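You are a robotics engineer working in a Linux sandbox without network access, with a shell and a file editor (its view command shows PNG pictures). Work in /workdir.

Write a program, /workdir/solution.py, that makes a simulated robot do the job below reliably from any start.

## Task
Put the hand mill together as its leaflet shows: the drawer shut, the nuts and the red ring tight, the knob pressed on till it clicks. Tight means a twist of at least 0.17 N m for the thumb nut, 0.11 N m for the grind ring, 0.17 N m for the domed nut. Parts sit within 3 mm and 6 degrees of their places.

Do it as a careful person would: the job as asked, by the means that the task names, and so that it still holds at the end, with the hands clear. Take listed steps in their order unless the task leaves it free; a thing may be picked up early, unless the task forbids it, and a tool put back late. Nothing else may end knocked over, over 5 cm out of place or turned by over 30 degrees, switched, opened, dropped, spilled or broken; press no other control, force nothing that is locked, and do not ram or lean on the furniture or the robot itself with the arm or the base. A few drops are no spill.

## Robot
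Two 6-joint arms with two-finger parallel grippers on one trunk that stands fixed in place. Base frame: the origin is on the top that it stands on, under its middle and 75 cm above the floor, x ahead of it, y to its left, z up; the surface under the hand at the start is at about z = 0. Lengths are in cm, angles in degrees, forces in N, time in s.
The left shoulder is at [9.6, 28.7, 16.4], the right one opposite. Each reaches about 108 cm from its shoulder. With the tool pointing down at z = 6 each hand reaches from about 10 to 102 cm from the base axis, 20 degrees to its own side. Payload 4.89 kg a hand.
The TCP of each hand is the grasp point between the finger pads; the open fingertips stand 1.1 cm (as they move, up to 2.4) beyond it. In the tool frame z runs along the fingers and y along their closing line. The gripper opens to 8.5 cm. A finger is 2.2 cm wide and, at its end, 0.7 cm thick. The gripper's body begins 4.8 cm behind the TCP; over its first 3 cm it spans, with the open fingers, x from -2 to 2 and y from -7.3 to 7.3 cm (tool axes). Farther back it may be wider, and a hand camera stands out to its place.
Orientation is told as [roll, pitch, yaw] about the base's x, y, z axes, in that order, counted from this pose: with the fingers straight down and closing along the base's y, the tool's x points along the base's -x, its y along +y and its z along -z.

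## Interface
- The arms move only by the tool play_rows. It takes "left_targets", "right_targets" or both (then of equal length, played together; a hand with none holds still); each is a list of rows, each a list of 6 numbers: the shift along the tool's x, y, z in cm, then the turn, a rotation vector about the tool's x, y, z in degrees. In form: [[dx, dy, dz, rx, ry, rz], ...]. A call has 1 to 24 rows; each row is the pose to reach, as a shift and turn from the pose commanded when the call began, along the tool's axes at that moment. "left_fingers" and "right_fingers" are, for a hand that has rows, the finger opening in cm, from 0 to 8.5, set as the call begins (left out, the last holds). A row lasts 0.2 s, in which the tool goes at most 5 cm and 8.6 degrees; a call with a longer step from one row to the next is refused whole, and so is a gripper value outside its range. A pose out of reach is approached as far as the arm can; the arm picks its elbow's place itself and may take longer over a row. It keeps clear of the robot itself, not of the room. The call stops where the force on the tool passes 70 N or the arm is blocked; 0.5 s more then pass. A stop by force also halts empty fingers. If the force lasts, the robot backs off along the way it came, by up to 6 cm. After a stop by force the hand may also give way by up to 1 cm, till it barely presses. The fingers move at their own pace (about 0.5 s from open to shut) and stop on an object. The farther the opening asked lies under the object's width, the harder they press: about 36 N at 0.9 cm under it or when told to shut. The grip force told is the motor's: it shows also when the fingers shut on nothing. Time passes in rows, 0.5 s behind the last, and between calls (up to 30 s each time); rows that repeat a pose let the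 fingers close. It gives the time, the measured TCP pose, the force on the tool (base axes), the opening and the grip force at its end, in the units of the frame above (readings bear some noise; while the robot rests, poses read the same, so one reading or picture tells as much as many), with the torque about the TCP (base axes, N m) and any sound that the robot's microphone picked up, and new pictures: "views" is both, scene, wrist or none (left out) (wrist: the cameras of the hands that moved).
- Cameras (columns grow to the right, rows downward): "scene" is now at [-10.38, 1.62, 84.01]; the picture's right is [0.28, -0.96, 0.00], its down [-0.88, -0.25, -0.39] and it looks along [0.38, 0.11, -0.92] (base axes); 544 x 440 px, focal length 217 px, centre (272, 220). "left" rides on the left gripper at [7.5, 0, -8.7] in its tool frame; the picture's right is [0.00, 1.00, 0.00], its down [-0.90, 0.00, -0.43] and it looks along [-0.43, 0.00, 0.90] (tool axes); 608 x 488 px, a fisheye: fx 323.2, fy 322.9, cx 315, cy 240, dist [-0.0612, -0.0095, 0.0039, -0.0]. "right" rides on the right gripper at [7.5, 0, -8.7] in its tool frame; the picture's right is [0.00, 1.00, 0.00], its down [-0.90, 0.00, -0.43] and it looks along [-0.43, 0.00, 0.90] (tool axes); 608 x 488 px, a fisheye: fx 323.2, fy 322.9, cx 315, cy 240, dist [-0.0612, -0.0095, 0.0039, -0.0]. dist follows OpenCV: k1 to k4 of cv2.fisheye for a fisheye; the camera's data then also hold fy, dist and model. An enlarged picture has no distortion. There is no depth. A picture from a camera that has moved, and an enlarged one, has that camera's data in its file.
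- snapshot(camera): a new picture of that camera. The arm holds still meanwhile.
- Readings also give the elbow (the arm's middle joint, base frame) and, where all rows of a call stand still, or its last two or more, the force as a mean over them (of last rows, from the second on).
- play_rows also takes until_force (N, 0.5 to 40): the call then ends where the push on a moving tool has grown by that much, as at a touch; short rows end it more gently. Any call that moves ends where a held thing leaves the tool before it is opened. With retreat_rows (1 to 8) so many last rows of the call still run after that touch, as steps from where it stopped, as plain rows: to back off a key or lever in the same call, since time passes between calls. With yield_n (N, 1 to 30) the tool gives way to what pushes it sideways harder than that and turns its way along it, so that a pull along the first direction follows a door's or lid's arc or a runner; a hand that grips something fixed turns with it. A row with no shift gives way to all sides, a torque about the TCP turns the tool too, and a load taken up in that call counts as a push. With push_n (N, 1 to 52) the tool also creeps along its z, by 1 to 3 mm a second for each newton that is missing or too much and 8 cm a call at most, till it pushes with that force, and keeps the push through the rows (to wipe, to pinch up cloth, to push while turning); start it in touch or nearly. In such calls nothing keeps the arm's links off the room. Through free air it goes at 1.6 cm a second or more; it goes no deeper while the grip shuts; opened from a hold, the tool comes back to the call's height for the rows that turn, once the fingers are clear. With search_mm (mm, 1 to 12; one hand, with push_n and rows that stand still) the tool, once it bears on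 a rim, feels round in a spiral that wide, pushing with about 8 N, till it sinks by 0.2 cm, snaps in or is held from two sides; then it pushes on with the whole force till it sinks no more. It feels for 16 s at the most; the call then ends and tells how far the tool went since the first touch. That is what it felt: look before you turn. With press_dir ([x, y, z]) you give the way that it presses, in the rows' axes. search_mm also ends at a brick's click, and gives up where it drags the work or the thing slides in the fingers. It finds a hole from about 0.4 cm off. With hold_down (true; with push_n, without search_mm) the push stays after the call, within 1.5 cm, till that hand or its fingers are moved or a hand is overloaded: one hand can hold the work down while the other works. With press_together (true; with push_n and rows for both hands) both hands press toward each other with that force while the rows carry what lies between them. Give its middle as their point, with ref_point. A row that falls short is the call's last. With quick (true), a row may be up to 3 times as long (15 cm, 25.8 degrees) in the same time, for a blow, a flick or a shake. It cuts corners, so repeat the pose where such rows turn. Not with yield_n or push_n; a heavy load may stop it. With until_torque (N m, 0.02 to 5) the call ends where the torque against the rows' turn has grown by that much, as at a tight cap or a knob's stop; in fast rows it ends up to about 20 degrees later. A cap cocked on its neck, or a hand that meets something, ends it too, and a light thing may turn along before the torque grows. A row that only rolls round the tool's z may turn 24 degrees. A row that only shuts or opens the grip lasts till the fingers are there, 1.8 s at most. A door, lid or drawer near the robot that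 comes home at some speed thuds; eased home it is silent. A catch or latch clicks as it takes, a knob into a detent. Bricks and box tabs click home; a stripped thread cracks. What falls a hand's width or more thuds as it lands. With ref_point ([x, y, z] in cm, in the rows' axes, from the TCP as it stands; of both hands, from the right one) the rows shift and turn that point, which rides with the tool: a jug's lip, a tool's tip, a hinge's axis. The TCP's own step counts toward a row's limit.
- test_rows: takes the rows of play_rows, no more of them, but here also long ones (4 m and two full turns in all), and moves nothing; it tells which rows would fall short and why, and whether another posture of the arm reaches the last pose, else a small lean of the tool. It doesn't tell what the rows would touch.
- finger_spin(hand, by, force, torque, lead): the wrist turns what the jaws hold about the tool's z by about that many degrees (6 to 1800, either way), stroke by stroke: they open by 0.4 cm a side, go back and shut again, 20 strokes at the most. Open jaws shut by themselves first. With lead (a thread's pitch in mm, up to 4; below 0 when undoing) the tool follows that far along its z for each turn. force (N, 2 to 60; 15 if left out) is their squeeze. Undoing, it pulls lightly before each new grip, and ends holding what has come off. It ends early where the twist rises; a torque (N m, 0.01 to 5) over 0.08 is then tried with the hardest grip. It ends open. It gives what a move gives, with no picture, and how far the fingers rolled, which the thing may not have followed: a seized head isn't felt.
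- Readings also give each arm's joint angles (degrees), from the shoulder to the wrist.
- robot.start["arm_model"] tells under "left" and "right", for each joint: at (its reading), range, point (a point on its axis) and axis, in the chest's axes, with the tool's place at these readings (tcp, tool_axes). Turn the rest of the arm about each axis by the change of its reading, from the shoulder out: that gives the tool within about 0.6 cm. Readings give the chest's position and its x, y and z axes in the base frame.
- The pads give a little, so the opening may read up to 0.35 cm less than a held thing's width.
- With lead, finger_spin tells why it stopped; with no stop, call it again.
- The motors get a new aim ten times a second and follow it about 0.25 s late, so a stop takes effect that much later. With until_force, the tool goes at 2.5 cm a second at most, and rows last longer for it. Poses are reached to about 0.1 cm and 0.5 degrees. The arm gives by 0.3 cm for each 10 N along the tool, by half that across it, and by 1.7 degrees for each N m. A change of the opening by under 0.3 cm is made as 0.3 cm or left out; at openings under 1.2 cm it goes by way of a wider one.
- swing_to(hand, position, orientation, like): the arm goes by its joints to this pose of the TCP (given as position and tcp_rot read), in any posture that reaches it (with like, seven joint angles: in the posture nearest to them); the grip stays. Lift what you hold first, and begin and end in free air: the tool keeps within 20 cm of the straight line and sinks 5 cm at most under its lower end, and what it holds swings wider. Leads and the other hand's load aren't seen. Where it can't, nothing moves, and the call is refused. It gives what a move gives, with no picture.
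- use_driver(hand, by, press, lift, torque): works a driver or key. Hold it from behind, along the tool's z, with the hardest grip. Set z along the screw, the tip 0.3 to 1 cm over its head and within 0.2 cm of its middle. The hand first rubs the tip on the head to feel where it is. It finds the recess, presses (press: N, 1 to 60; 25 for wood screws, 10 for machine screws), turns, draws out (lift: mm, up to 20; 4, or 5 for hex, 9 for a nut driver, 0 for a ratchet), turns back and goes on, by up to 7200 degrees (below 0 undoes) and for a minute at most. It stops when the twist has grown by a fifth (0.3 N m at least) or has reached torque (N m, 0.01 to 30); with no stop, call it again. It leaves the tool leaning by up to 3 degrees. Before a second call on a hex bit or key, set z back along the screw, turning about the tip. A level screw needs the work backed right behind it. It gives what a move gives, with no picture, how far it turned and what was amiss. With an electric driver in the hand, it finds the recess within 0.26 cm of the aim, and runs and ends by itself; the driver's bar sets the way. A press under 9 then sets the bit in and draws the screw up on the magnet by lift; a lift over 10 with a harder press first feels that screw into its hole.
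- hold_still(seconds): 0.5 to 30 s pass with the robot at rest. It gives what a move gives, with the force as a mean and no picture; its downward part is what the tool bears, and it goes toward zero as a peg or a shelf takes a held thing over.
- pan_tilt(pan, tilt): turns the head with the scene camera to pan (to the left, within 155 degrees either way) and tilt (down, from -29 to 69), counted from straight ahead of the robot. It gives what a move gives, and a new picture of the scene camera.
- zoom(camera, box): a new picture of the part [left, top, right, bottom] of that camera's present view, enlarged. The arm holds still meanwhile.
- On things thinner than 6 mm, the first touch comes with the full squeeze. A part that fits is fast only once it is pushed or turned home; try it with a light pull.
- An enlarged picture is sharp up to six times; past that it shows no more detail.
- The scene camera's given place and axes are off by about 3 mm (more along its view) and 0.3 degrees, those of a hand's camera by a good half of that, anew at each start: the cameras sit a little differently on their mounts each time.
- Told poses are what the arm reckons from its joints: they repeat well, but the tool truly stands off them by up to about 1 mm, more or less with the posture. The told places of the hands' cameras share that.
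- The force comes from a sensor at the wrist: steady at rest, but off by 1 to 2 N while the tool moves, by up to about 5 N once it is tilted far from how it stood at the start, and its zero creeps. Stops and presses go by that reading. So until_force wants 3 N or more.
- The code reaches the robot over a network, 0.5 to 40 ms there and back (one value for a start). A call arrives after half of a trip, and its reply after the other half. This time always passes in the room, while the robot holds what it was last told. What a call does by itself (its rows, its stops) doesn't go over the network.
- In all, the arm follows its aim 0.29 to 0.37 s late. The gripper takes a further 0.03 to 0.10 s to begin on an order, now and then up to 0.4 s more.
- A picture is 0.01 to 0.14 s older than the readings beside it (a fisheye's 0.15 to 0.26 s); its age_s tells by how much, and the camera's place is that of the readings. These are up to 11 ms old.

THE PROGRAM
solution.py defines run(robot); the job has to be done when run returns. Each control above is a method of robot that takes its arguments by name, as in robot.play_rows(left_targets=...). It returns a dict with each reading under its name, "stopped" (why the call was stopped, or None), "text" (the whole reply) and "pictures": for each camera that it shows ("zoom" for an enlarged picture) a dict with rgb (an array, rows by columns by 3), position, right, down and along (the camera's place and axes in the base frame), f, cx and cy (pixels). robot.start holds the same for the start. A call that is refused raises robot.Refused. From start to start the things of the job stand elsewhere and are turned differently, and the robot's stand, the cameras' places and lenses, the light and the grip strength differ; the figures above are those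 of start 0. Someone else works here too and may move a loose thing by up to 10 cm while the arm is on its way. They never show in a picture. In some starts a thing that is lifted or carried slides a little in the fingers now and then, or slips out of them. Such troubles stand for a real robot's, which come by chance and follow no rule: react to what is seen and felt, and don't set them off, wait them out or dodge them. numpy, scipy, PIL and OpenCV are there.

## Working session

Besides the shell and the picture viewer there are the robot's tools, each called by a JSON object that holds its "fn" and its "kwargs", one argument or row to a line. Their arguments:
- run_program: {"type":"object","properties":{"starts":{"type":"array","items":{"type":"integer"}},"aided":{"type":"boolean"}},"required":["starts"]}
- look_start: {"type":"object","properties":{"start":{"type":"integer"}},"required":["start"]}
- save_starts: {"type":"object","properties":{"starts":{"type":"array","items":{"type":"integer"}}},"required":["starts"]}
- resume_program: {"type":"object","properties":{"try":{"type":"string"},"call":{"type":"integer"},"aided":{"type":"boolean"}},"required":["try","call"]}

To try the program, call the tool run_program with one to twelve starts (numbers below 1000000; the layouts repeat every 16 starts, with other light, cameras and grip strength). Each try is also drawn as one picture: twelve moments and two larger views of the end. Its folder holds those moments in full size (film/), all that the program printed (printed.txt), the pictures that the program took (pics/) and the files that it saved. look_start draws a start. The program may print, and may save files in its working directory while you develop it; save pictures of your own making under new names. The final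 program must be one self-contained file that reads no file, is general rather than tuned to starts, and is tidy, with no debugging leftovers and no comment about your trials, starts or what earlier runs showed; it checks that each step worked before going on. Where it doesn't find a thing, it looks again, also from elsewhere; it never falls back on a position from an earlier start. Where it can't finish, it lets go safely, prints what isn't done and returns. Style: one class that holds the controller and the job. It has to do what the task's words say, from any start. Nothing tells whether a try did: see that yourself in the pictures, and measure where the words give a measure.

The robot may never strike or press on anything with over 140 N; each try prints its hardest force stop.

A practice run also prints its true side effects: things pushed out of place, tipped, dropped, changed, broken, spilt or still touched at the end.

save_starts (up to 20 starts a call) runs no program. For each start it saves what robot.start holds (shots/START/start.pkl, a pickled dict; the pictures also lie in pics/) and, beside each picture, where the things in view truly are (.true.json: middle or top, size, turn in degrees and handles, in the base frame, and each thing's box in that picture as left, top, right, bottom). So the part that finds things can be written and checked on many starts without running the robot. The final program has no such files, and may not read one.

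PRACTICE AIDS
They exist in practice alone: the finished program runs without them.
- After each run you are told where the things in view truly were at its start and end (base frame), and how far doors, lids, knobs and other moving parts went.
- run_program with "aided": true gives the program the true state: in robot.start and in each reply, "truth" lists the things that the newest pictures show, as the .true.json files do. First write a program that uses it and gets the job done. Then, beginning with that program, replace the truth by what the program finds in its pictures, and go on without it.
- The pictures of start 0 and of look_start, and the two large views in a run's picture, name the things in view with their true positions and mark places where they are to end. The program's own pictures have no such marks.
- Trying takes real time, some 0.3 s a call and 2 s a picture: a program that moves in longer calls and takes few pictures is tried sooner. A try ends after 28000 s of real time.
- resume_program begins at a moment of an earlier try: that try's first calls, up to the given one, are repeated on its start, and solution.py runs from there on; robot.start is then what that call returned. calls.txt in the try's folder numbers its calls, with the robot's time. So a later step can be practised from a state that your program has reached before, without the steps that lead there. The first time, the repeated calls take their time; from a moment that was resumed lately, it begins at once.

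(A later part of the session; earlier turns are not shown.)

```bash
cd /workdir && cat src/00_head.py src/03_arm.py src/05_things.py
```

```text
"""Assembles the hand mill: drawer, spindle, burrs, hopper, bridge, nuts, ring, spring, collar, crank, knob.

Every thing is modelled as a few convex solids. The same solids are matched to the edges in the
pictures, tell what hides what, and keep the arms clear. Lengths are in cm, angles in degrees.
"""
import functools
import itertools
from types import SimpleNamespace as Record

import cv2
import numpy as np
from scipy.spatial import ConvexHull, cKDTree
from scipy.spatial.transform import Rotation

X, Y, Z = np.eye(3)
HANDS = ("left", "right")
inverse = np.linalg.inv


# ------------------------------------------------------------------ poses and cameras
def unit(v):
    v = np.asarray(v, float)
    return v / (np.linalg.norm(v, axis=-1, keepdims=True) + 1e-12)


def dot(a, b):
    return (a * b).sum(-1)


def frame(place=(0, 0, 0), turn=(0, 0, 0)):
    """A 4 x 4 pose from a place and a rotation vector or matrix."""
    pose = np.eye(4)
    pose[:3, 3] = place
    pose[:3, :3] = turn if np.ndim(turn) == 2 else Rotation.from_rotvec(turn, degrees=True).as_matrix()
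    return pose


def carry(pose, points):
    return np.asarray(points, float) @ pose[:3, :3].T + pose[:3, 3]


def shifted(pose, by):
    return frame(by) @ pose


def turned(pose, turn, about):
    return frame(about, turn) @ frame(-np.asarray(about, float)) @ pose


def turn_of(pose):
    return Rotation.from_matrix(pose[:3, :3]).as_rotvec(degrees=True)


def between(start, end, share):
    step = inverse(start) @ end
    return start @ frame(share * step[:3, 3], share * turn_of(step))


def gap(one, two):
    """How far two poses are apart, in cm and in degrees."""
    step = inverse(one) @ two
    return np.linalg.norm(step[:3, 3]), np.linalg.norm(turn_of(step))


def line(start, end, step=4.0, turn=7.0):
    count = int(np.divide(gap(start, end), (step, turn)).max()) + 1
    return np.array([between(start, end, (k + 1) / count) for k in range(count)])


def yaw_of(pose):
    return np.degrees(np.arctan2(pose[1, 0], pose[0, 0]))


def flat(pose, height=0.0):
    """The pose set level at this height."""
    return frame((*pose[:2, 3], height), yaw_of(pose) * Z)


def angle(a, b):
    return np.degrees(np.arccos(np.clip(dot(unit(a), unit(b)), -1, 1)))


def wrap(degrees, period=360):
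    return (degrees + period / 2) % period - period / 2


def heading(degrees):
    a = np.radians(degrees)
    return np.stack([np.cos(a), np.sin(a), np.zeros_like(a)], -1)


def hand_pose(place, yaw, lean=0.0):
    """The tool pointing down, its camera behind it as seen along yaw, leant about the closing line."""
    return frame(place, yaw * Z) @ frame(turn=(180 + lean) * Y)


def project(view, points):
    q = (points - view.pose[:3, 3]) @ view.pose[:3, :3]
    if view.dist is None:
        gain = 1 / np.maximum(q[..., 2], 1e-3)
    else:
        r = np.hypot(q[..., 0], q[..., 1]) + 1e-9
        t = np.arctan2(r, q[..., 2])
        gain = t * np.polyval([*view.dist[::-1], 1], np.minimum(t, 1.3) ** 2) / r
    return view.centre + view.f * q[..., :2] * gain[..., None]


def sight(view, pixels):
    """Unit rays through these pixels."""
    xy = (np.asarray(pixels, float) - view.centre) / view.f
    r = np.linalg.norm(xy, axis=-1, keepdims=True) + 1e-9
    t = np.arctan(r)
    for _ in range(0 if view.dist is None else 8):
        t = r / np.polyval([*view.dist[::-1], 1], np.minimum(t, 1.3) ** 2)
    return np.concatenate([xy / r * np.sin(t), np.cos(t)], -1) @ view.pose[:3, :3].T


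def at_height(view, pixels, z):
    rays, eye = sight(view, pixels), view.pose[:3, 3]
    return eye + rays * ((z - eye[2]) / np.minimum(rays[..., 2:], -1e-3))


def sample(image, pixels):
    pixels = np.asarray(pixels - 0.5, np.float32)
    return cv2.remap(image, pixels[..., 0], pixels[..., 1], cv2.INTER_LINEAR, borderMode=cv2.BORDER_REPLICATE)


def grid_round(middle, span, step):
    """Points on the table within the span of the middle, along x and y."""
    xs, ys = (m + np.arange(-(s // step), s // step + 1) * step for m, s in zip(middle, np.broadcast_to(span, 2)))
    return np.stack(np.meshgrid(xs, ys, [0]), -1).reshape(-1, 3)


def ramp(value, low, high):
    return np.clip((value - low) / (high - low), 0, 1)


# ------------------------------------------------------------------ solids
def solid(paint, corners, edges, skin, cloud, pose=np.eye(4)):
    """Edge rows: point, step along the edge, normals of both faces, sharp. Skin rows: point, normal, area.
    The cloud covers the surface densely."""
    def posed(rows):
        rows = np.array(rows, float)
        vectors = rows[:, :-1].reshape(len(rows), -1, 3) @ pose[:3, :3].T
        vectors[:, 0] += pose[:3, 3]
        return np.column_stack([vectors.reshape(len(rows), -1), rows[:, -1]])
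    corners = carry(pose, corners)
    planes = np.unique(ConvexHull(corners).equations.round(6), axis=0)
    return Record(paint=paint, corners=corners, planes=planes, edges=posed(edges), skin=posed(skin),
                  cloud=carry(pose, cloud))


def spread(low, high, step):
    count = max(1, int(abs(high - low) / step + 0.7))
    return low + (np.arange(count) + 0.5) / count * (high - low), (high - low) / count


def lathe(paint, profile, bores=(0, 0), at=(0, 0, 0), turn=(0, 0, 0)):
    """A convex turned solid. profile: (z, radius) upward; bores: the hole's radius below and above."""
    count = 48
    out, mid = heading(np.arange(count) * 360 / count), heading((np.arange(count) + 0.5) * 360 / count)
    along = np.cross(Z, out) * 2 * np.pi / count
    slopes = [-Z[[0, 2]]] + [unit([b[0] - a[0], a[1] - b[1]]) for a, b in itertools.pairwise(profile)] + [Z[[0, 2]]]
    edges, skin = [], []

    def rows(*columns):
        return list(np.column_stack([np.broadcast_to(c, (count, np.shape(c)[-1])) for c in columns]))
    for (z, r), (a, b) in zip(profile, itertools.pairwise(slopes)):
        edges += rows(out * r + z * Z, along * r, out * a[0] + a[1] * Z, out * b[0] + b[1] * Z, [a @ b < 0.85])
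    for ((z0, r0), (z1, r1)), n in zip(itertools.pairwise(profile), slopes[1:]):
        parts, step = spread(0, 1, 0.2 / np.hypot(z1 - z0, r1 - r0))
        for s in parts:
            r, z = r0 + s * (r1 - r0), z0 + s * (z1 - z0)
            rise = (out * (r1 - r0) + (z1 - z0) * Z) * step
            edges += rows(out * r + z * Z, rise, mid * n[0] + n[1] * Z, np.roll(mid, 1, 0) * n[0] + n[1] * Z, [0])
            skin += rows(out * r + z * Z, out * n[0] + n[1] * Z, [np.linalg.norm(rise[0]) * r * np.pi / 6])[::4]
    for (z, r), bore, n in zip((profile[0], profile[-1]), bores, (-Z, Z)):
        if bore:
            edges += rows(out * bore + z * Z, along * bore, n, n, [1])
        radii, step = spread(bore, r, 0.35)
        for radius in radii:
            skin += rows(out * radius + z * Z, n, [step * radius * np.pi / 6])[::4]
    corners = np.vstack([out[::3] * r + z * Z for z, r in profile])
    return solid(paint, corners, edges, skin, [row[:3] for row in edges + skin], frame(at, turn))


def block(paint, xs, ys, zs, holes=()):
    """A box; holes: (x, y, radius) of bores along z."""
    spans, axes = np.array([xs, ys, zs], float), np.eye(3)
    step = max(0.2, np.ptp(spans, axis=1).max() / 30)
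    edges, skin = [], []
    for i, j, k in ((0, 1, 2), (1, 2, 0), (2, 0, 1)):
        places, length = spread(*spans[i], step)
        for a, b in itertools.product((0, 1), repeat=2):
            start = spans[j, a] * axes[j] + spans[k, b] * axes[k]
            edges += [[*(start + s * axes[i]), *(length * axes[i]), *((2 * a - 1) * axes[j]),
                       *((2 * b - 1) * axes[k]), 1] for s in places]
        (us, du), (vs, dv) = spread(*spans[j], 2.5 * step), spread(*spans[k], 2.5 * step)
        for a, u, v in itertools.product((0, 1), us, vs):
            point = spans[i, a] * axes[i] + u * axes[j] + v * axes[k]
            if all(np.hypot(point[0] - x, point[1] - y) > r for x, y, r in holes):
                skin.append([*point, *((2 * a - 1) * axes[i]), du * dv])
    for (x, y, r), z, out in itertools.product(holes, (0, 1), heading(np.arange(0, 360, 10))):
        edges.append([*(r * out + [x, y, zs[z]]), *(np.cross(Z, out) * r * np.pi / 18), *np.tile((2 * z - 1) * Z, 2), 1])
    grid = np.stack(np.meshgrid(*(np.linspace(a, b, int((b - a) / np.clip(0.3, step / 2, step)) + 2) for a, b in spans)), -1)
    cloud = grid[((grid == spans[:, 0]) | (grid == spans[:, 1])).any(-1)]
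    for x, y, r in holes:
        cloud = cloud[np.hypot(cloud[:, 0] - x, cloud[:, 1] - y) > r]
    return solid(paint, list(itertools.product(*spans)), edges, skin, cloud)


def shape(*solids):
    corners = np.vstack([s.corners for s in solids])
    middle = (corners.min(0) + corners.max(0)) / 2
    return Record(solids=solids, corners=corners, middle=middle, size=np.linalg.norm(corners - middle, axis=1).max(),
                  planes=np.vstack([s.planes for s in solids]), edges=np.vstack([s.edges for s in solids]),
                  firsts=np.cumsum([0] + [len(s.planes) for s in solids[:-1]]),
                  skin=np.vstack([s.skin for s in solids]), cloud=np.vstack([s.cloud for s in solids]),
                  paints=np.concatenate([[s.paint] * len(s.skin) for s in solids]))


def thinned(points, count):
    """So many of the points, spread evenly, and how far the others lie from them at most."""
    picks, gaps = [], np.full(len(points), np.inf)
    while len(picks) < count:
        picks.append(points[gaps.argmax()])
        gaps = np.minimum(gaps, np.linalg.norm(points - picks[-1], axis=1))
    return np.array(picks), gaps.max()


def distance(form, pose, points):
    """How far the points are outside the shape, at least; below 0 inside it."""
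    local = (points - pose[:3, 3]) @ pose[:3, :3]
    return np.maximum.reduceat(local @ form.planes[:, :3].T + form.planes[:, 3], form.firsts, axis=-1).min(-1)


def seamless(form):
    """The shape without the edges at which its solids join flush."""
    points, one, two = form.edges[:, :3], 0.02 * form.edges[:, 6:9], 0.02 * form.edges[:, 9:12]
    left, right, out = (distance(form, np.eye(4), points + step) < 0 for step in (one - two, two - one, one + two))
    form.edges = form.edges[out | ~(left | right)]
    return form


def hidden(form, pose, points, eye, margin=-0.015):
    """Which of the points the shape, grown by the margin, hides from the eye."""
    normals, offsets = form.planes[:, :3] @ pose[:3, :3].T, form.planes[:, 3] - margin
    near = (points - pose[:3, 3]) @ normals.T + offsets
    far = (eye - pose[:3, 3]) @ normals.T + offsets
    crossing = near / (near - far + 1e-12)
    enter = np.where(near > 0, np.where(far < 0, crossing, 2), 0)
    leave = np.where((near <= 0) & (far > 0), crossing, 1)
    return (np.maximum.reduceat(enter, form.firsts, axis=1) < np.minimum.reduceat(leave, form.firsts, axis=1)).any(1)


# ------------------------------------------------------------------ the arms, as balls
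# The figures are those of the right arm; the left one is its mirror image.
SHOULDER = np.array([6.0, -42.0, 16.4])
UPPER_ARM, FOREARM, WRIST_SIDE, WRIST_OUT, HAND_LENGTH = 42.5, 39.2, 13.4, 10.0, 24.2
JOINT_RANGE = np.array([[-60, -80, 12, -60, 18, -170], [150, 100, 158, 265, 162, 170]])
SHOULDER_BALLS, UPPER_BALLS = 14, 22
MIRROR = {"left": np.array([1, -1, 1, 1]), "right": np.ones(4)}
HAND_CAMERA = frame((7.535, 0, -8.705), -25.5 * Y) @ frame(turn=90 * Z)


def joints_for(hand, poses, slack=0):
    """The joint angles for these tool poses, elbow up; not a number where there are none within the range."""
    poses = np.asarray(poses) * np.outer(MIRROR[hand], MIRROR[hand])
    x, z = poses[..., :3, 0], poses[..., :3, 2]
    wrist = poses[..., :3, 3] - HAND_LENGTH * z - SHOULDER
    with np.errstate(invalid="ignore"):
        pan = np.arctan2(wrist[..., 1], wrist[..., 0]) - np.arcsin(WRIST_SIDE / np.hypot(wrist[..., 0], wrist[..., 1]))
        ahead, side = heading(np.degrees(pan)), heading(np.degrees(pan) + 90)
        out = unit(np.cross(z, side))
        end = wrist - WRIST_OUT * out
        far, high = dot(end, ahead), end[..., 2]
        elbow = np.arccos((far ** 2 + high ** 2 - UPPER_ARM ** 2 - FOREARM ** 2) / (2 * UPPER_ARM * FOREARM))
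        lift = np.arctan2(far, high) - np.arctan2(FOREARM * np.sin(elbow), UPPER_ARM + FOREARM * np.cos(elbow))
        bend = (lift + elbow + np.arctan2(out[..., 2], dot(out, ahead)) + 1.3) % (2 * np.pi) - 1.3
        roll = np.arctan2(dot(np.cross(x, out), z), -dot(x, out))
        joints = np.degrees(np.stack([pan, lift, elbow, bend, np.arccos(dot(z, side)), roll], -1))
    inside = ((joints > JOINT_RANGE[0] - slack) & (joints < JOINT_RANGE[1] + slack)).all(-1, keepdims=True)
    return np.where(inside, joints, np.nan)


def arm_at(hand, joints):
    """The tool poses at these joint angles, and the arm's balls (x, y, z, radius)."""
    pan, lift, elbow, bend, nod, roll = np.radians(np.moveaxis(joints, -1, 0))[..., None]
    ahead, side = heading(joints[..., 0]), heading(joints[..., 0] + 90)
    upper, lower, out = (np.sin(a) * ahead + np.cos(a) * Z for a in (lift, lift + elbow, lift + elbow - bend + np.pi / 2))
    z = np.sin(nod) * np.cross(side, out) + np.cos(nod) * side
    x = -np.cos(roll) * out - np.sin(roll) * np.cross(z, out)
    knee = SHOULDER + UPPER_ARM * upper
    end = knee + FOREARM * lower
    wrist = end + WRIST_SIDE * side + WRIST_OUT * out
    poses = np.zeros((*z.shape[:-1], 4, 4))
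    poses[..., :3, :], poses[..., 3, 3] = np.stack([x, np.cross(z, x), z, wrist + HAND_LENGTH * z], -1), 1
    limbs = ((SHOULDER + 0 * side, side, 0, 16.5, 6.2), (SHOULDER + 13.8 * side, upper, 3, UPPER_ARM, 5.6),
             (knee, side, 0, 16.5, 6.4), (knee + 0.7 * side, lower, 3, FOREARM, 4.6), (end, side, -2, 13, 4.4),
             (wrist, out, -12.5, 0, 4.4), (wrist, z, -2.5, 9, 4.2))
    balls = [np.concatenate([start + s * way, np.full_like(pan, radius)], -1) for start, way, low, high, radius in limbs
             for s in np.linspace(low, high, int((high - low) / 3) + 2)]
    return poses * np.outer(MIRROR[hand], MIRROR[hand]), np.stack(balls, -2) * MIRROR[hand]


def looking_at(target, far, yaw, lean):
    """The tool's pose that has the target so far off in the middle of its camera's view."""
    return hand_pose(target, yaw, lean) @ frame(-carry(HAND_CAMERA, far * unit([0, -0.08, 1])))


def fingertip(opening):
    """How far the fingertips stand beyond the TCP at this opening."""
    return np.sqrt(5.714 ** 2 - (opening / 2 - 0.49) ** 2) - 3.2045


def row_of_balls(start, end, radius, xs=(0,)):
    count = int(np.linalg.norm(np.subtract(end, start)) / radius) + 2
    return [[x, y, z, radius] for x in xs for y, z in np.linspace(start, end, count)]


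@functools.cache
def gripper_balls(opening):
    pad, tip = opening / 2, fingertip(opening)
    knuckle = np.interp(opening, (0, 4, 8.5), (5.7, 6.3, 6.45)), np.interp(opening, (0, 4, 8.5), (-6.8, -7.9, -9.3))
    half = np.array(
        row_of_balls((pad + 0.35, tip - 0.35), (pad + 0.35, tip - 3.7), 0.35, (-0.75, -0.25, 0.25, 0.75))
        + row_of_balls((pad + 0.8, tip - 1.3), (pad + 0.8, tip - 4.3), 0.65, (-0.3, 0.3))
        + row_of_balls((pad + 0.8, tip - 4.3), (pad + 2.65, tip - 5.2), 0.7, (-0.7, 0.7))
        + row_of_balls((pad + 2.65, tip - 5.2), knuckle, 0.7, (-0.7, 0.7))
        + row_of_balls((pad + 0.8, tip - 4.5), (1.3, -8), 0.7, (-1.3, 0, 1.3))
        + row_of_balls(knuckle, (3, -8.5), 0.8)
        + row_of_balls((0.6, -6), (2.6, -9), 1.2, (-0.9, 0.9)))
    body = (row_of_balls((0, -11.3), (0, -14), 3.9) + row_of_balls((-0.7, -8.7), (0.7, -8.7), 1.4, (-4.1,))
            + row_of_balls((0, -10.6), (0, -11), 1.9, (-3.8, 4.3, 6.1)) + row_of_balls((0, -9.7), (0, -10.6), 1.9, (8.1,)))
    return np.vstack([half, half * [1, -1, 1, 1], body])


def placed(poses, balls):
    centres = np.einsum("...ij,nj->...ni", poses[..., :3, :3], balls[:, :3]) + poses[..., None, :3, 3]
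    return np.concatenate([centres, np.broadcast_to(balls[:, 3:], (*centres.shape[:-1], 1))], -1)


def apart(balls, others):
    """The least gap between two sets of balls, for each posture."""
    steps = balls[..., :, None, :3] - others[..., None, :, :3]
    return (np.sqrt(dot(steps, steps)) - balls[..., :, None, 3] - others[..., None, :, 3]).min((-1, -2))


def covers(balls, points, eye, margin):
    """For each point and ball: whether the ball, grown by the margin, lies between the point and the eye."""
    rays, centres = points - eye, balls[:, :3] - eye
    lengths = np.linalg.norm(rays, axis=1, keepdims=True)
    along = rays @ centres.T / lengths
    nearest = np.clip(along, 0, lengths)
    return dot(centres, centres) - nearest * (2 * along - nearest) < (balls[:, 3] + margin) ** 2


def behind(balls, points, eye, margin):
    return covers(balls, points, eye, margin).any(1)


def strain(joints):
    """How awkward these postures are."""
    return (((joints - JOINT_RANGE.mean(0)) / np.ptp(JOINT_RANGE, axis=0) * 2) ** 4).sum(-1) * 0.6


OTHER = {"left": "right", "right": "left"}
BASES = np.array([[6, y, z, r] for y in (-42, 42) for z, r in ((2, 7.7), (8, 6.2), (14, 6.2), (19, 6.2))])
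MAST = np.array([[x, 0, z, 4.6 if z < 18 else 3.6] for x, z in np.linspace((1, 1), (-13, 81), 21)])


# ------------------------------------------------------------------ the things
# Each part's origin is the middle of its underside. The case opens toward its -y, its posts stand on its x axis.
POST, CRANK_ARM, BOARD_TOP = 5.3, 7.5, 1.4
FLOOR, BUSHING, DECK, POST_TOP, POST_TIP, SPINDLE_TIP = 0.98, 6.4, 7.2, 11.8, 13.72, 18.2
TOPS = {"board": BOARD_TOP, "case": DECK}
SPINDLE_STAND = frame((8.0, 5.5, 0.4))
SHAPES = {
    "case": shape(
        block("walnut", (-6.4, 6.4), (-6.4, 6.4), (0, FLOOR)),
        block("walnut", (-5.4, -4.63), (-5.4, 5.4), (FLOOR, 6.2)),
        block("walnut", (4.63, 5.4), (-5.4, 5.4), (FLOOR, 6.2)),
        block("walnut", (-4.63, 4.63), (4.63, 5.4), (FLOOR, 6.2)),
        block("walnut", (-4.63, 4.63), (-5.4, -4.63), (4.9, 6.2)),
        block("walnut", (-6.4, 6.4), (-6.4, 6.4), (6.2, DECK), [(0, 0, 2.24)]),
        *(lathe("brass", [(DECK, 0.6), (POST_TOP, 0.6)], at=(x, 0, 0)) for x in (-POST, POST)),
        *(lathe("steel", [(POST_TOP, 0.29), (13.6, 0.29), (POST_TIP, 0.2)], at=(x, 0, 0)) for x in (-POST, POST))),
    "drawer": seamless(shape(
        block("beech", (-4.13, 4.13), (-4.27, 4.5), (0, 0.42)),
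        block("beech", (-4.51, -4.13), (-4.27, 4.85), (0, 3.42)),
        block("beech", (4.13, 4.51), (-4.27, 4.85), (0, 3.42)),
        block("beech", (-4.13, 4.13), (4.5, 4.85), (0, 3.42)),
        block("beech", (-4.51, 4.51), (-4.85, -4.27), (0, 3.78)),
        lathe("brass", [(4.85, 0.24), (5.9, 0.24)], at=(0, 0, 2.02), turn=90 * X),
        lathe("brass", [(5.9, 0.79), (6.65, 0.79)], at=(0, 0, 2.02), turn=90 * X))),
    "spindle": shape(
        lathe("steel", [(0, 0.42), (0.1, 0.5), (1.0, 0.5)]),
        lathe("steel", [(1.0, 0.8), (1.2, 0.8)]),
        lathe("steel", [(1.2, 0.5), (10.9, 0.5)]),
        block("steel", (-0.35, 0.35), (-0.35, 0.35), (10.9, 11.6)),
        lathe("steel", [(11.6, 0.29), (12.65, 0.29), (12.8, 0.2)])),
    "cone": shape(lathe("ivory", [(0, 1.37), (0.86, 1.29), (1.8, 0.86)], (0.62, 0.53))),
    "burr": shape(lathe("black", [(0, 2.08), (1.8, 2.08)], (1.585, 1.69))),
    "hopper": shape(
        lathe("copper", [(0, 2.45), (1.0, 2.45)], (2.15, 0)),
        lathe("copper", [(1.0, 2.4), (3.2, 3.88), (4.2, 3.88)], (0, 3.7))),
    "bridge": shape(
        block("black", (-6.3, 6.3), (-1.2, 1.2), (0, 0.79), [(-POST, 0, 0.355), (POST, 0, 0.355), (0, 0, 0.53)]),
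        lathe("steel", [(0.79, 0.825), (1.8, 0.825)], (0, 0.53))),
    "nut": shape(
        lathe("brass", [(0, 0.7), (0.42, 0.7)], (0.39, 0)),
        lathe("brass", [(0.42, 1.06), (1.4, 1.06)], (0, 0.33))),
    "ring": shape(lathe("red", [(0, 1.675), (1.4, 1.675)], (1.01, 0.55))),
    "spring": shape(lathe("steel", [(0, 0.71), (1.1, 0.71)], (0.57, 0.57))),
    "collar": shape(lathe("white", [(0, 1.1), (0.82, 1.1)], (0.55, 0.55))),
    "crank": shape(
        lathe("black", [(0, 1.0), (0.78, 1.0)]),
        block("black", (0.8, 7.0), (-0.58, 0.58), (0, 0.78)),
        lathe("black", [(0, 0.8), (0.78, 0.8)], at=(CRANK_ARM, 0, 0)),
        lathe("steel", [(0.78, 0.3), (2.1, 0.3), (2.2, 0.22)], at=(CRANK_ARM, 0, 0)),
        block("black", (-0.374, 0.374), (-0.374, 0.374), (0, 0.78))),
    "dome": shape(
        lathe("steel", [(0, 0.7), (0.47, 0.7)], (0.39, 0)),
        lathe("steel", [(0.47, 1.17), (1.32, 1.17), (1.55, 0.75), (1.7, 0.25)])),
    "knob": shape(lathe("walnut", [(0, 0.9), (1.5, 1.32), (2.45, 1.36), (2.8, 0.9), (3.0, 0.3)], (0.38, 0))),
    "board": shape(
        block("beech", (-10.75, 10.75), (-8.5, 8.5), (0, BOARD_TOP)),
        *(lathe("beech", [(BOARD_TOP, r), (2.1, r)], at=(x, y, 0))
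          for x, y, r in ((-2.7, 5.5, 0.45), (2.7, 5.5, 0.42), (-8.05, -6.0, 0.28)))),
    "leaflet": shape(block("paper", (-15.25, 15.25), (-21, 21), (0, 0.1))),
}
# Where the fingers hold a round part: the height, and the width there.
BANDS = {"spindle": (9.3, 1.0), "cone": (0.45, 2.75), "burr": (0.9, 4.2), "hopper": (3.7, 7.8), "nut": (0.9, 2.2),
         "ring": (0.7, 3.4), "spring": (0.6, 1.5), "collar": (0.42, 2.2), "dome": (0.9, 2.35), "knob": (2.0, 2.75)}
# The parts in the leaflet's order: where each sits along the case's x, the height of its seat, how far above
# the seat it may come to rest when it is put on, and the height of the tip or hole that it has to find.
PLACES = {"spindle": (0, 5.4, 0, BUSHING), "cone": (0, 6.6, 0.5, SPINDLE_TIP), "burr": (0, 6.6, 0.1, SPINDLE_TIP),
          "hopper": (0, 7.6, 0, SPINDLE_TIP), "bridge": (0, POST_TOP, 0, SPINDLE_TIP),
          "first nut": (POST, 12.6, 0.6, POST_TIP), "second nut": (-POST, 12.6, 0.6, POST_TIP),
          "ring": (0, 12.7, 0.4, SPINDLE_TIP), "spring": (0, 14.1, 0, SPINDLE_TIP), "collar": (0, 15.25, 0, SPINDLE_TIP),
          "crank": (0, 16.25, 0.05, SPINDLE_TIP), "dome": (0, 17.0, 0.6, SPINDLE_TIP), "knob": (CRANK_ARM, 17.0, 0, 18.4)}
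DRAWER_SHUT = frame((0, -0.28, FLOOR))
# The pitch of each thread, and the twist in N m that counts as tight.
THREADS = {"nut": (0.1, 0.17), "ring": (0.15, 0.11), "dome": (0.1, 0.17)}
MAKESHIFT = 2.0
REVERSIBLE = ("spring", "collar")
# The parts in the order of search, the most striking first, with the agreement of edges to be expected of each.
CLARITY = {"spindle": 0.5, "drawer": 1.6, "hopper": 1.5, "ring": 1.0, "bridge": 0.9, "crank": 0.7, "burr": 1.3, "knob": 0.55,
           "first nut": 0.7, "second nut": 0.7, "collar": 1.2, "cone": 0.9, "dome": 0.55, "spring": 0.75}

# Colours against the table's: the logs of red / green, green / blue and brightness, then how much each varies.
PAINTS = {"walnut": (0.35, 0.27, -0.7, 0.09, 0.1, 0.6), "beech": (0.25, 0.4, -0.1, 0.08, 0.1, 0.5),
          "brass": (0.26, 0.9, -0.3, 0.14, 0.3, 0.8), "red": (0.9, 0.06, -0.4, 0.28, 0.16, 0.7),
          "copper": (0.55, 0.42, -0.7, 0.18, 0.22, 1.0), "paper": (0.03, 0.05, 0.7, 0.09, 0.1, 0.35),
          "ivory": (0.04, 0.08, 0.2, 0.08, 0.09, 0.5), "white": (0.02, 0.03, 0.45, 0.08, 0.08, 0.5),
          "steel": (0.02, 0.03, 0.1, 0.14, 0.18, 0.7), "black": (0.02, 0, -1.1, 0.12, 0.12, 0.55)}


@functools.cache
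def sides_of(kind):
    """The tilts, other than upright and upside down, at which a round part rests on a side of its outline."""
    corners = SHAPES[kind].corners
    outline = ConvexHull(corners[np.abs(corners[:, 1]) < 1e-6][:, [0, 2]])
    return {round(angle(-row[:2], (0, 1))) for row in outline.equations} - {0, 180}


@functools.cache
def tilts_of(kind):
    """The ways a thing may lie, as rotation vectors, the usual one first. A round part may also lean on something."""
    if kind in BANDS and kind != "spindle":
        leans = [tilt for tilt in (20, 40, 62, 140) if all(abs(tilt - side) > 9 for side in sides_of(kind))]
        return [(tilt, 0, 0) for tilt in (0, 180, *sides_of(kind), *leans) if tilt <= 90 or kind not in REVERSIBLE]
    tilts = {"leaflet": [-60 * Y], "spindle": [91.8 * X], "bridge": np.outer((0, 90, 165), X),
             "crank": [0 * X, 90 * X, -90 * X, 180 * unit([1, 0, 0.09])]}
    return [tuple(tilt) for tilt in tilts.get(kind, [0 * X])]


def resting(kind, tilt, yaw=0, place=(0, 0, 0)):
    """The pose with this tilt and yaw in which a thing lies on the place."""
    form, pose = SHAPES[kind], frame(turn=yaw * Z) @ frame(turn=tilt)
    return shifted(pose, np.subtract(place, [*carry(pose, form.middle)[:2], carry(pose, form.corners)[:, 2].min()]))


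@functools.cache
def probes_of(kind, tilt=None):
    """Where to test colours: points of the skin with their normals and paints, then points just round the thing.
    Without a tilt they serve for any way that it may lie."""
    form, pose, random = SHAPES[kind], resting(kind, tilt or 0 * Z), np.random.default_rng(0)
    points, normals = carry(pose, form.skin[:, :3]), form.skin[:, 3:6] @ pose[:3, :3].T
    weights = form.skin[:, 6] * (distance(form, pose, points + 0.05 * normals) > 0)
    weights *= normals[:, 2] > (-0.7 if tilt else -2)
    for paint in set(form.paints):
        weights[form.paints == paint] /= weights[form.paints == paint].sum() ** 0.3 + 1e-9
    picks = random.choice(len(points), 70, p=weights / weights.sum())
    cloud, away, axes = carry(pose, form.cloud), min(0.9 + 0.06 * form.size, 1.5), slice(2 if tilt else 3)
    halo = random.choice(cloud, 4000)
    ways = heading(random.uniform(0, 360, 4000)) if tilt else unit(random.normal(size=(4000, 3)))
    outer = np.argsort(-cKDTree(cloud[:, axes]).query((halo + away * ways)[:, axes])[0])[:40 if tilt else 60]
    halo, ways = (halo + away * ways)[outer], np.tile(Z, (len(outer), 1)) if tilt else ways[outer]
    paints = [list(PAINTS).index(paint) for paint in [*form.paints[picks], *form.paints[[0] * len(halo)]]]
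    return Record(points=carry(inverse(pose), np.vstack([points[picks], halo])),
                  normals=np.vstack([normals[picks], ways]) @ pose[:3, :3],
                  paints=np.array(paints), on=np.arange(len(paints)) < len(picks))


def bay_gaps(poses, points):
    """For each pose of the case: how far each point is from the case, and from the drawer's lane before it."""
    x, y, _ = np.moveaxis((points - poses[..., None, :3, 3]) @ poses[..., :3, :3], -1, 0)
    return np.array([np.maximum(abs(x), abs(y)) - 6.4, np.maximum(abs(x) - 4.5, abs(y + 12.5) - 6.1)])


def kind_of(name):
    return name.split()[-1]


def new_thing(name, pose):
    """grip: its pose in the tool's axes while it is held; fitted: whether it sits on the mill."""
    return Record(name=name, kind=kind_of(name), form=SHAPES[kind_of(name)], pose=pose, grip=None, fitted=False)


def tilt_of(pose):
    return angle(pose[:3, 2], Z)


def tidied(kind, pose):
    """The same pose of a round part, with its x axis level and, if it is alike at both ends, its z axis upward."""
    if kind not in BANDS:
        return pose
    axis, middle = pose[:3, 2] * (-1 if kind in REVERSIBLE and pose[2, 2] < 0 else 1), SHAPES[kind].middle
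    across = unit(np.cross(Z, axis) + 1e-9 * X)
    return frame(carry(pose, middle), np.column_stack([across, np.cross(axis, across), axis])) @ frame(-middle)


@functools.cache
def load_balls(kind):
    points, radius = thinned(SHAPES[kind].cloud, 70 if SHAPES[kind].size > 3 else 30)
    return np.column_stack([points, np.full(len(points), radius / 2)])


def likenesses(kind):
    """The turns that leave a part as it was."""
    turns = [frame(turn=yaw * Z) for yaw in range(0, 360, 15 if kind in BANDS else 180 if kind == "bridge" else 360)]
    return np.array(turns)


@functools.cache
def grips_of(kind):
    """The ways to hold a part: the point between the pads, the width there, the tool's pose, and a cost.
    Those that cost MAKESHIFT or more only serve to set the part aside."""
    round_about = range(0, 360, 30)
    if kind == "spindle":
        spots = [(z * Z, 0, 1.0, cost) for z, cost in ((9.3, 0), (6.5, 0), (4.3, MAKESHIFT), (2.4, MAKESHIFT))]
    elif kind in BANDS:
        spots = [(BANDS[kind][0] * Z, 0, BANDS[kind][1], 0)]
    elif kind == "case":
        spots = [((x, 0, 10.2), yaw, 1.18, 0) for x in (-POST, POST) for yaw in (90, 270)]
    elif kind == "drawer":
        spots = [((x, -2.8, 2.8), yaw, 0.38, 0) for x in (-4.32, 4.32) for yaw in (90, 270)]
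        spots += [((0, y, 2.8), yaw, width, MAKESHIFT) for y, width in ((4.68, 0.35), (-4.56, 0.58)) for yaw in (0, 180)]
        spots += [((0, -6.3, 2.02), yaw, 1.58, MAKESHIFT + 1) for yaw in (90, 270)]
    elif kind == "bridge":
        spots = [((x, 0, 0.4), yaw, 2.4, 0.1 * abs(x)) for x in (0, 2.9, -2.9) for yaw in (0, 180)]
        spots += [(1.35 * Z, yaw, 1.65, MAKESHIFT) for yaw in round_about]
    else:
        spots = [((x, 0, 0.4), yaw, 1.16, 0.1 * (x - 2.6)) for x in (2.6, 4.0, 5.2) for yaw in (0, 180)]
        spots += [((x, 0, z), yaw, width, MAKESHIFT) for yaw in round_about
                  for x, z, width in ((0, 0.4, 2.0), (CRANK_ARM, 0.4, 1.6), (CRANK_ARM, 1.6, 0.6))]
    grips = []
    for (point, yaw, width, cost), lean, depth, aside in itertools.product(
            spots, range(-180, 180, 15), (1.3, 0.9, 0.65, 0.45, 0.2, 0.05), (0, -0.55, 0.55)):
        if (lean % 180 or not aside) and (kind in BANDS or abs(lean) <= 45 or depth in (0.9, 0.45) and not aside):
            pose = hand_pose(point, yaw, lean) @ frame((-aside, 0, depth - fingertip(width)))
            balls = placed(pose, gripper_balls(round(width, 1)))
            if kind in BANDS or (distance(SHAPES[kind], np.eye(4), balls[:, :3]) > balls[:, 3] - 0.12).all():
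                more = (1.3 - depth) + abs(aside) / 2 + MAKESHIFT * (kind not in BANDS and abs(lean) > 45)
                grips.append(Record(point=np.array(point), width=width, lean=lean, pose=pose, cost=cost + more))
    return grips
```

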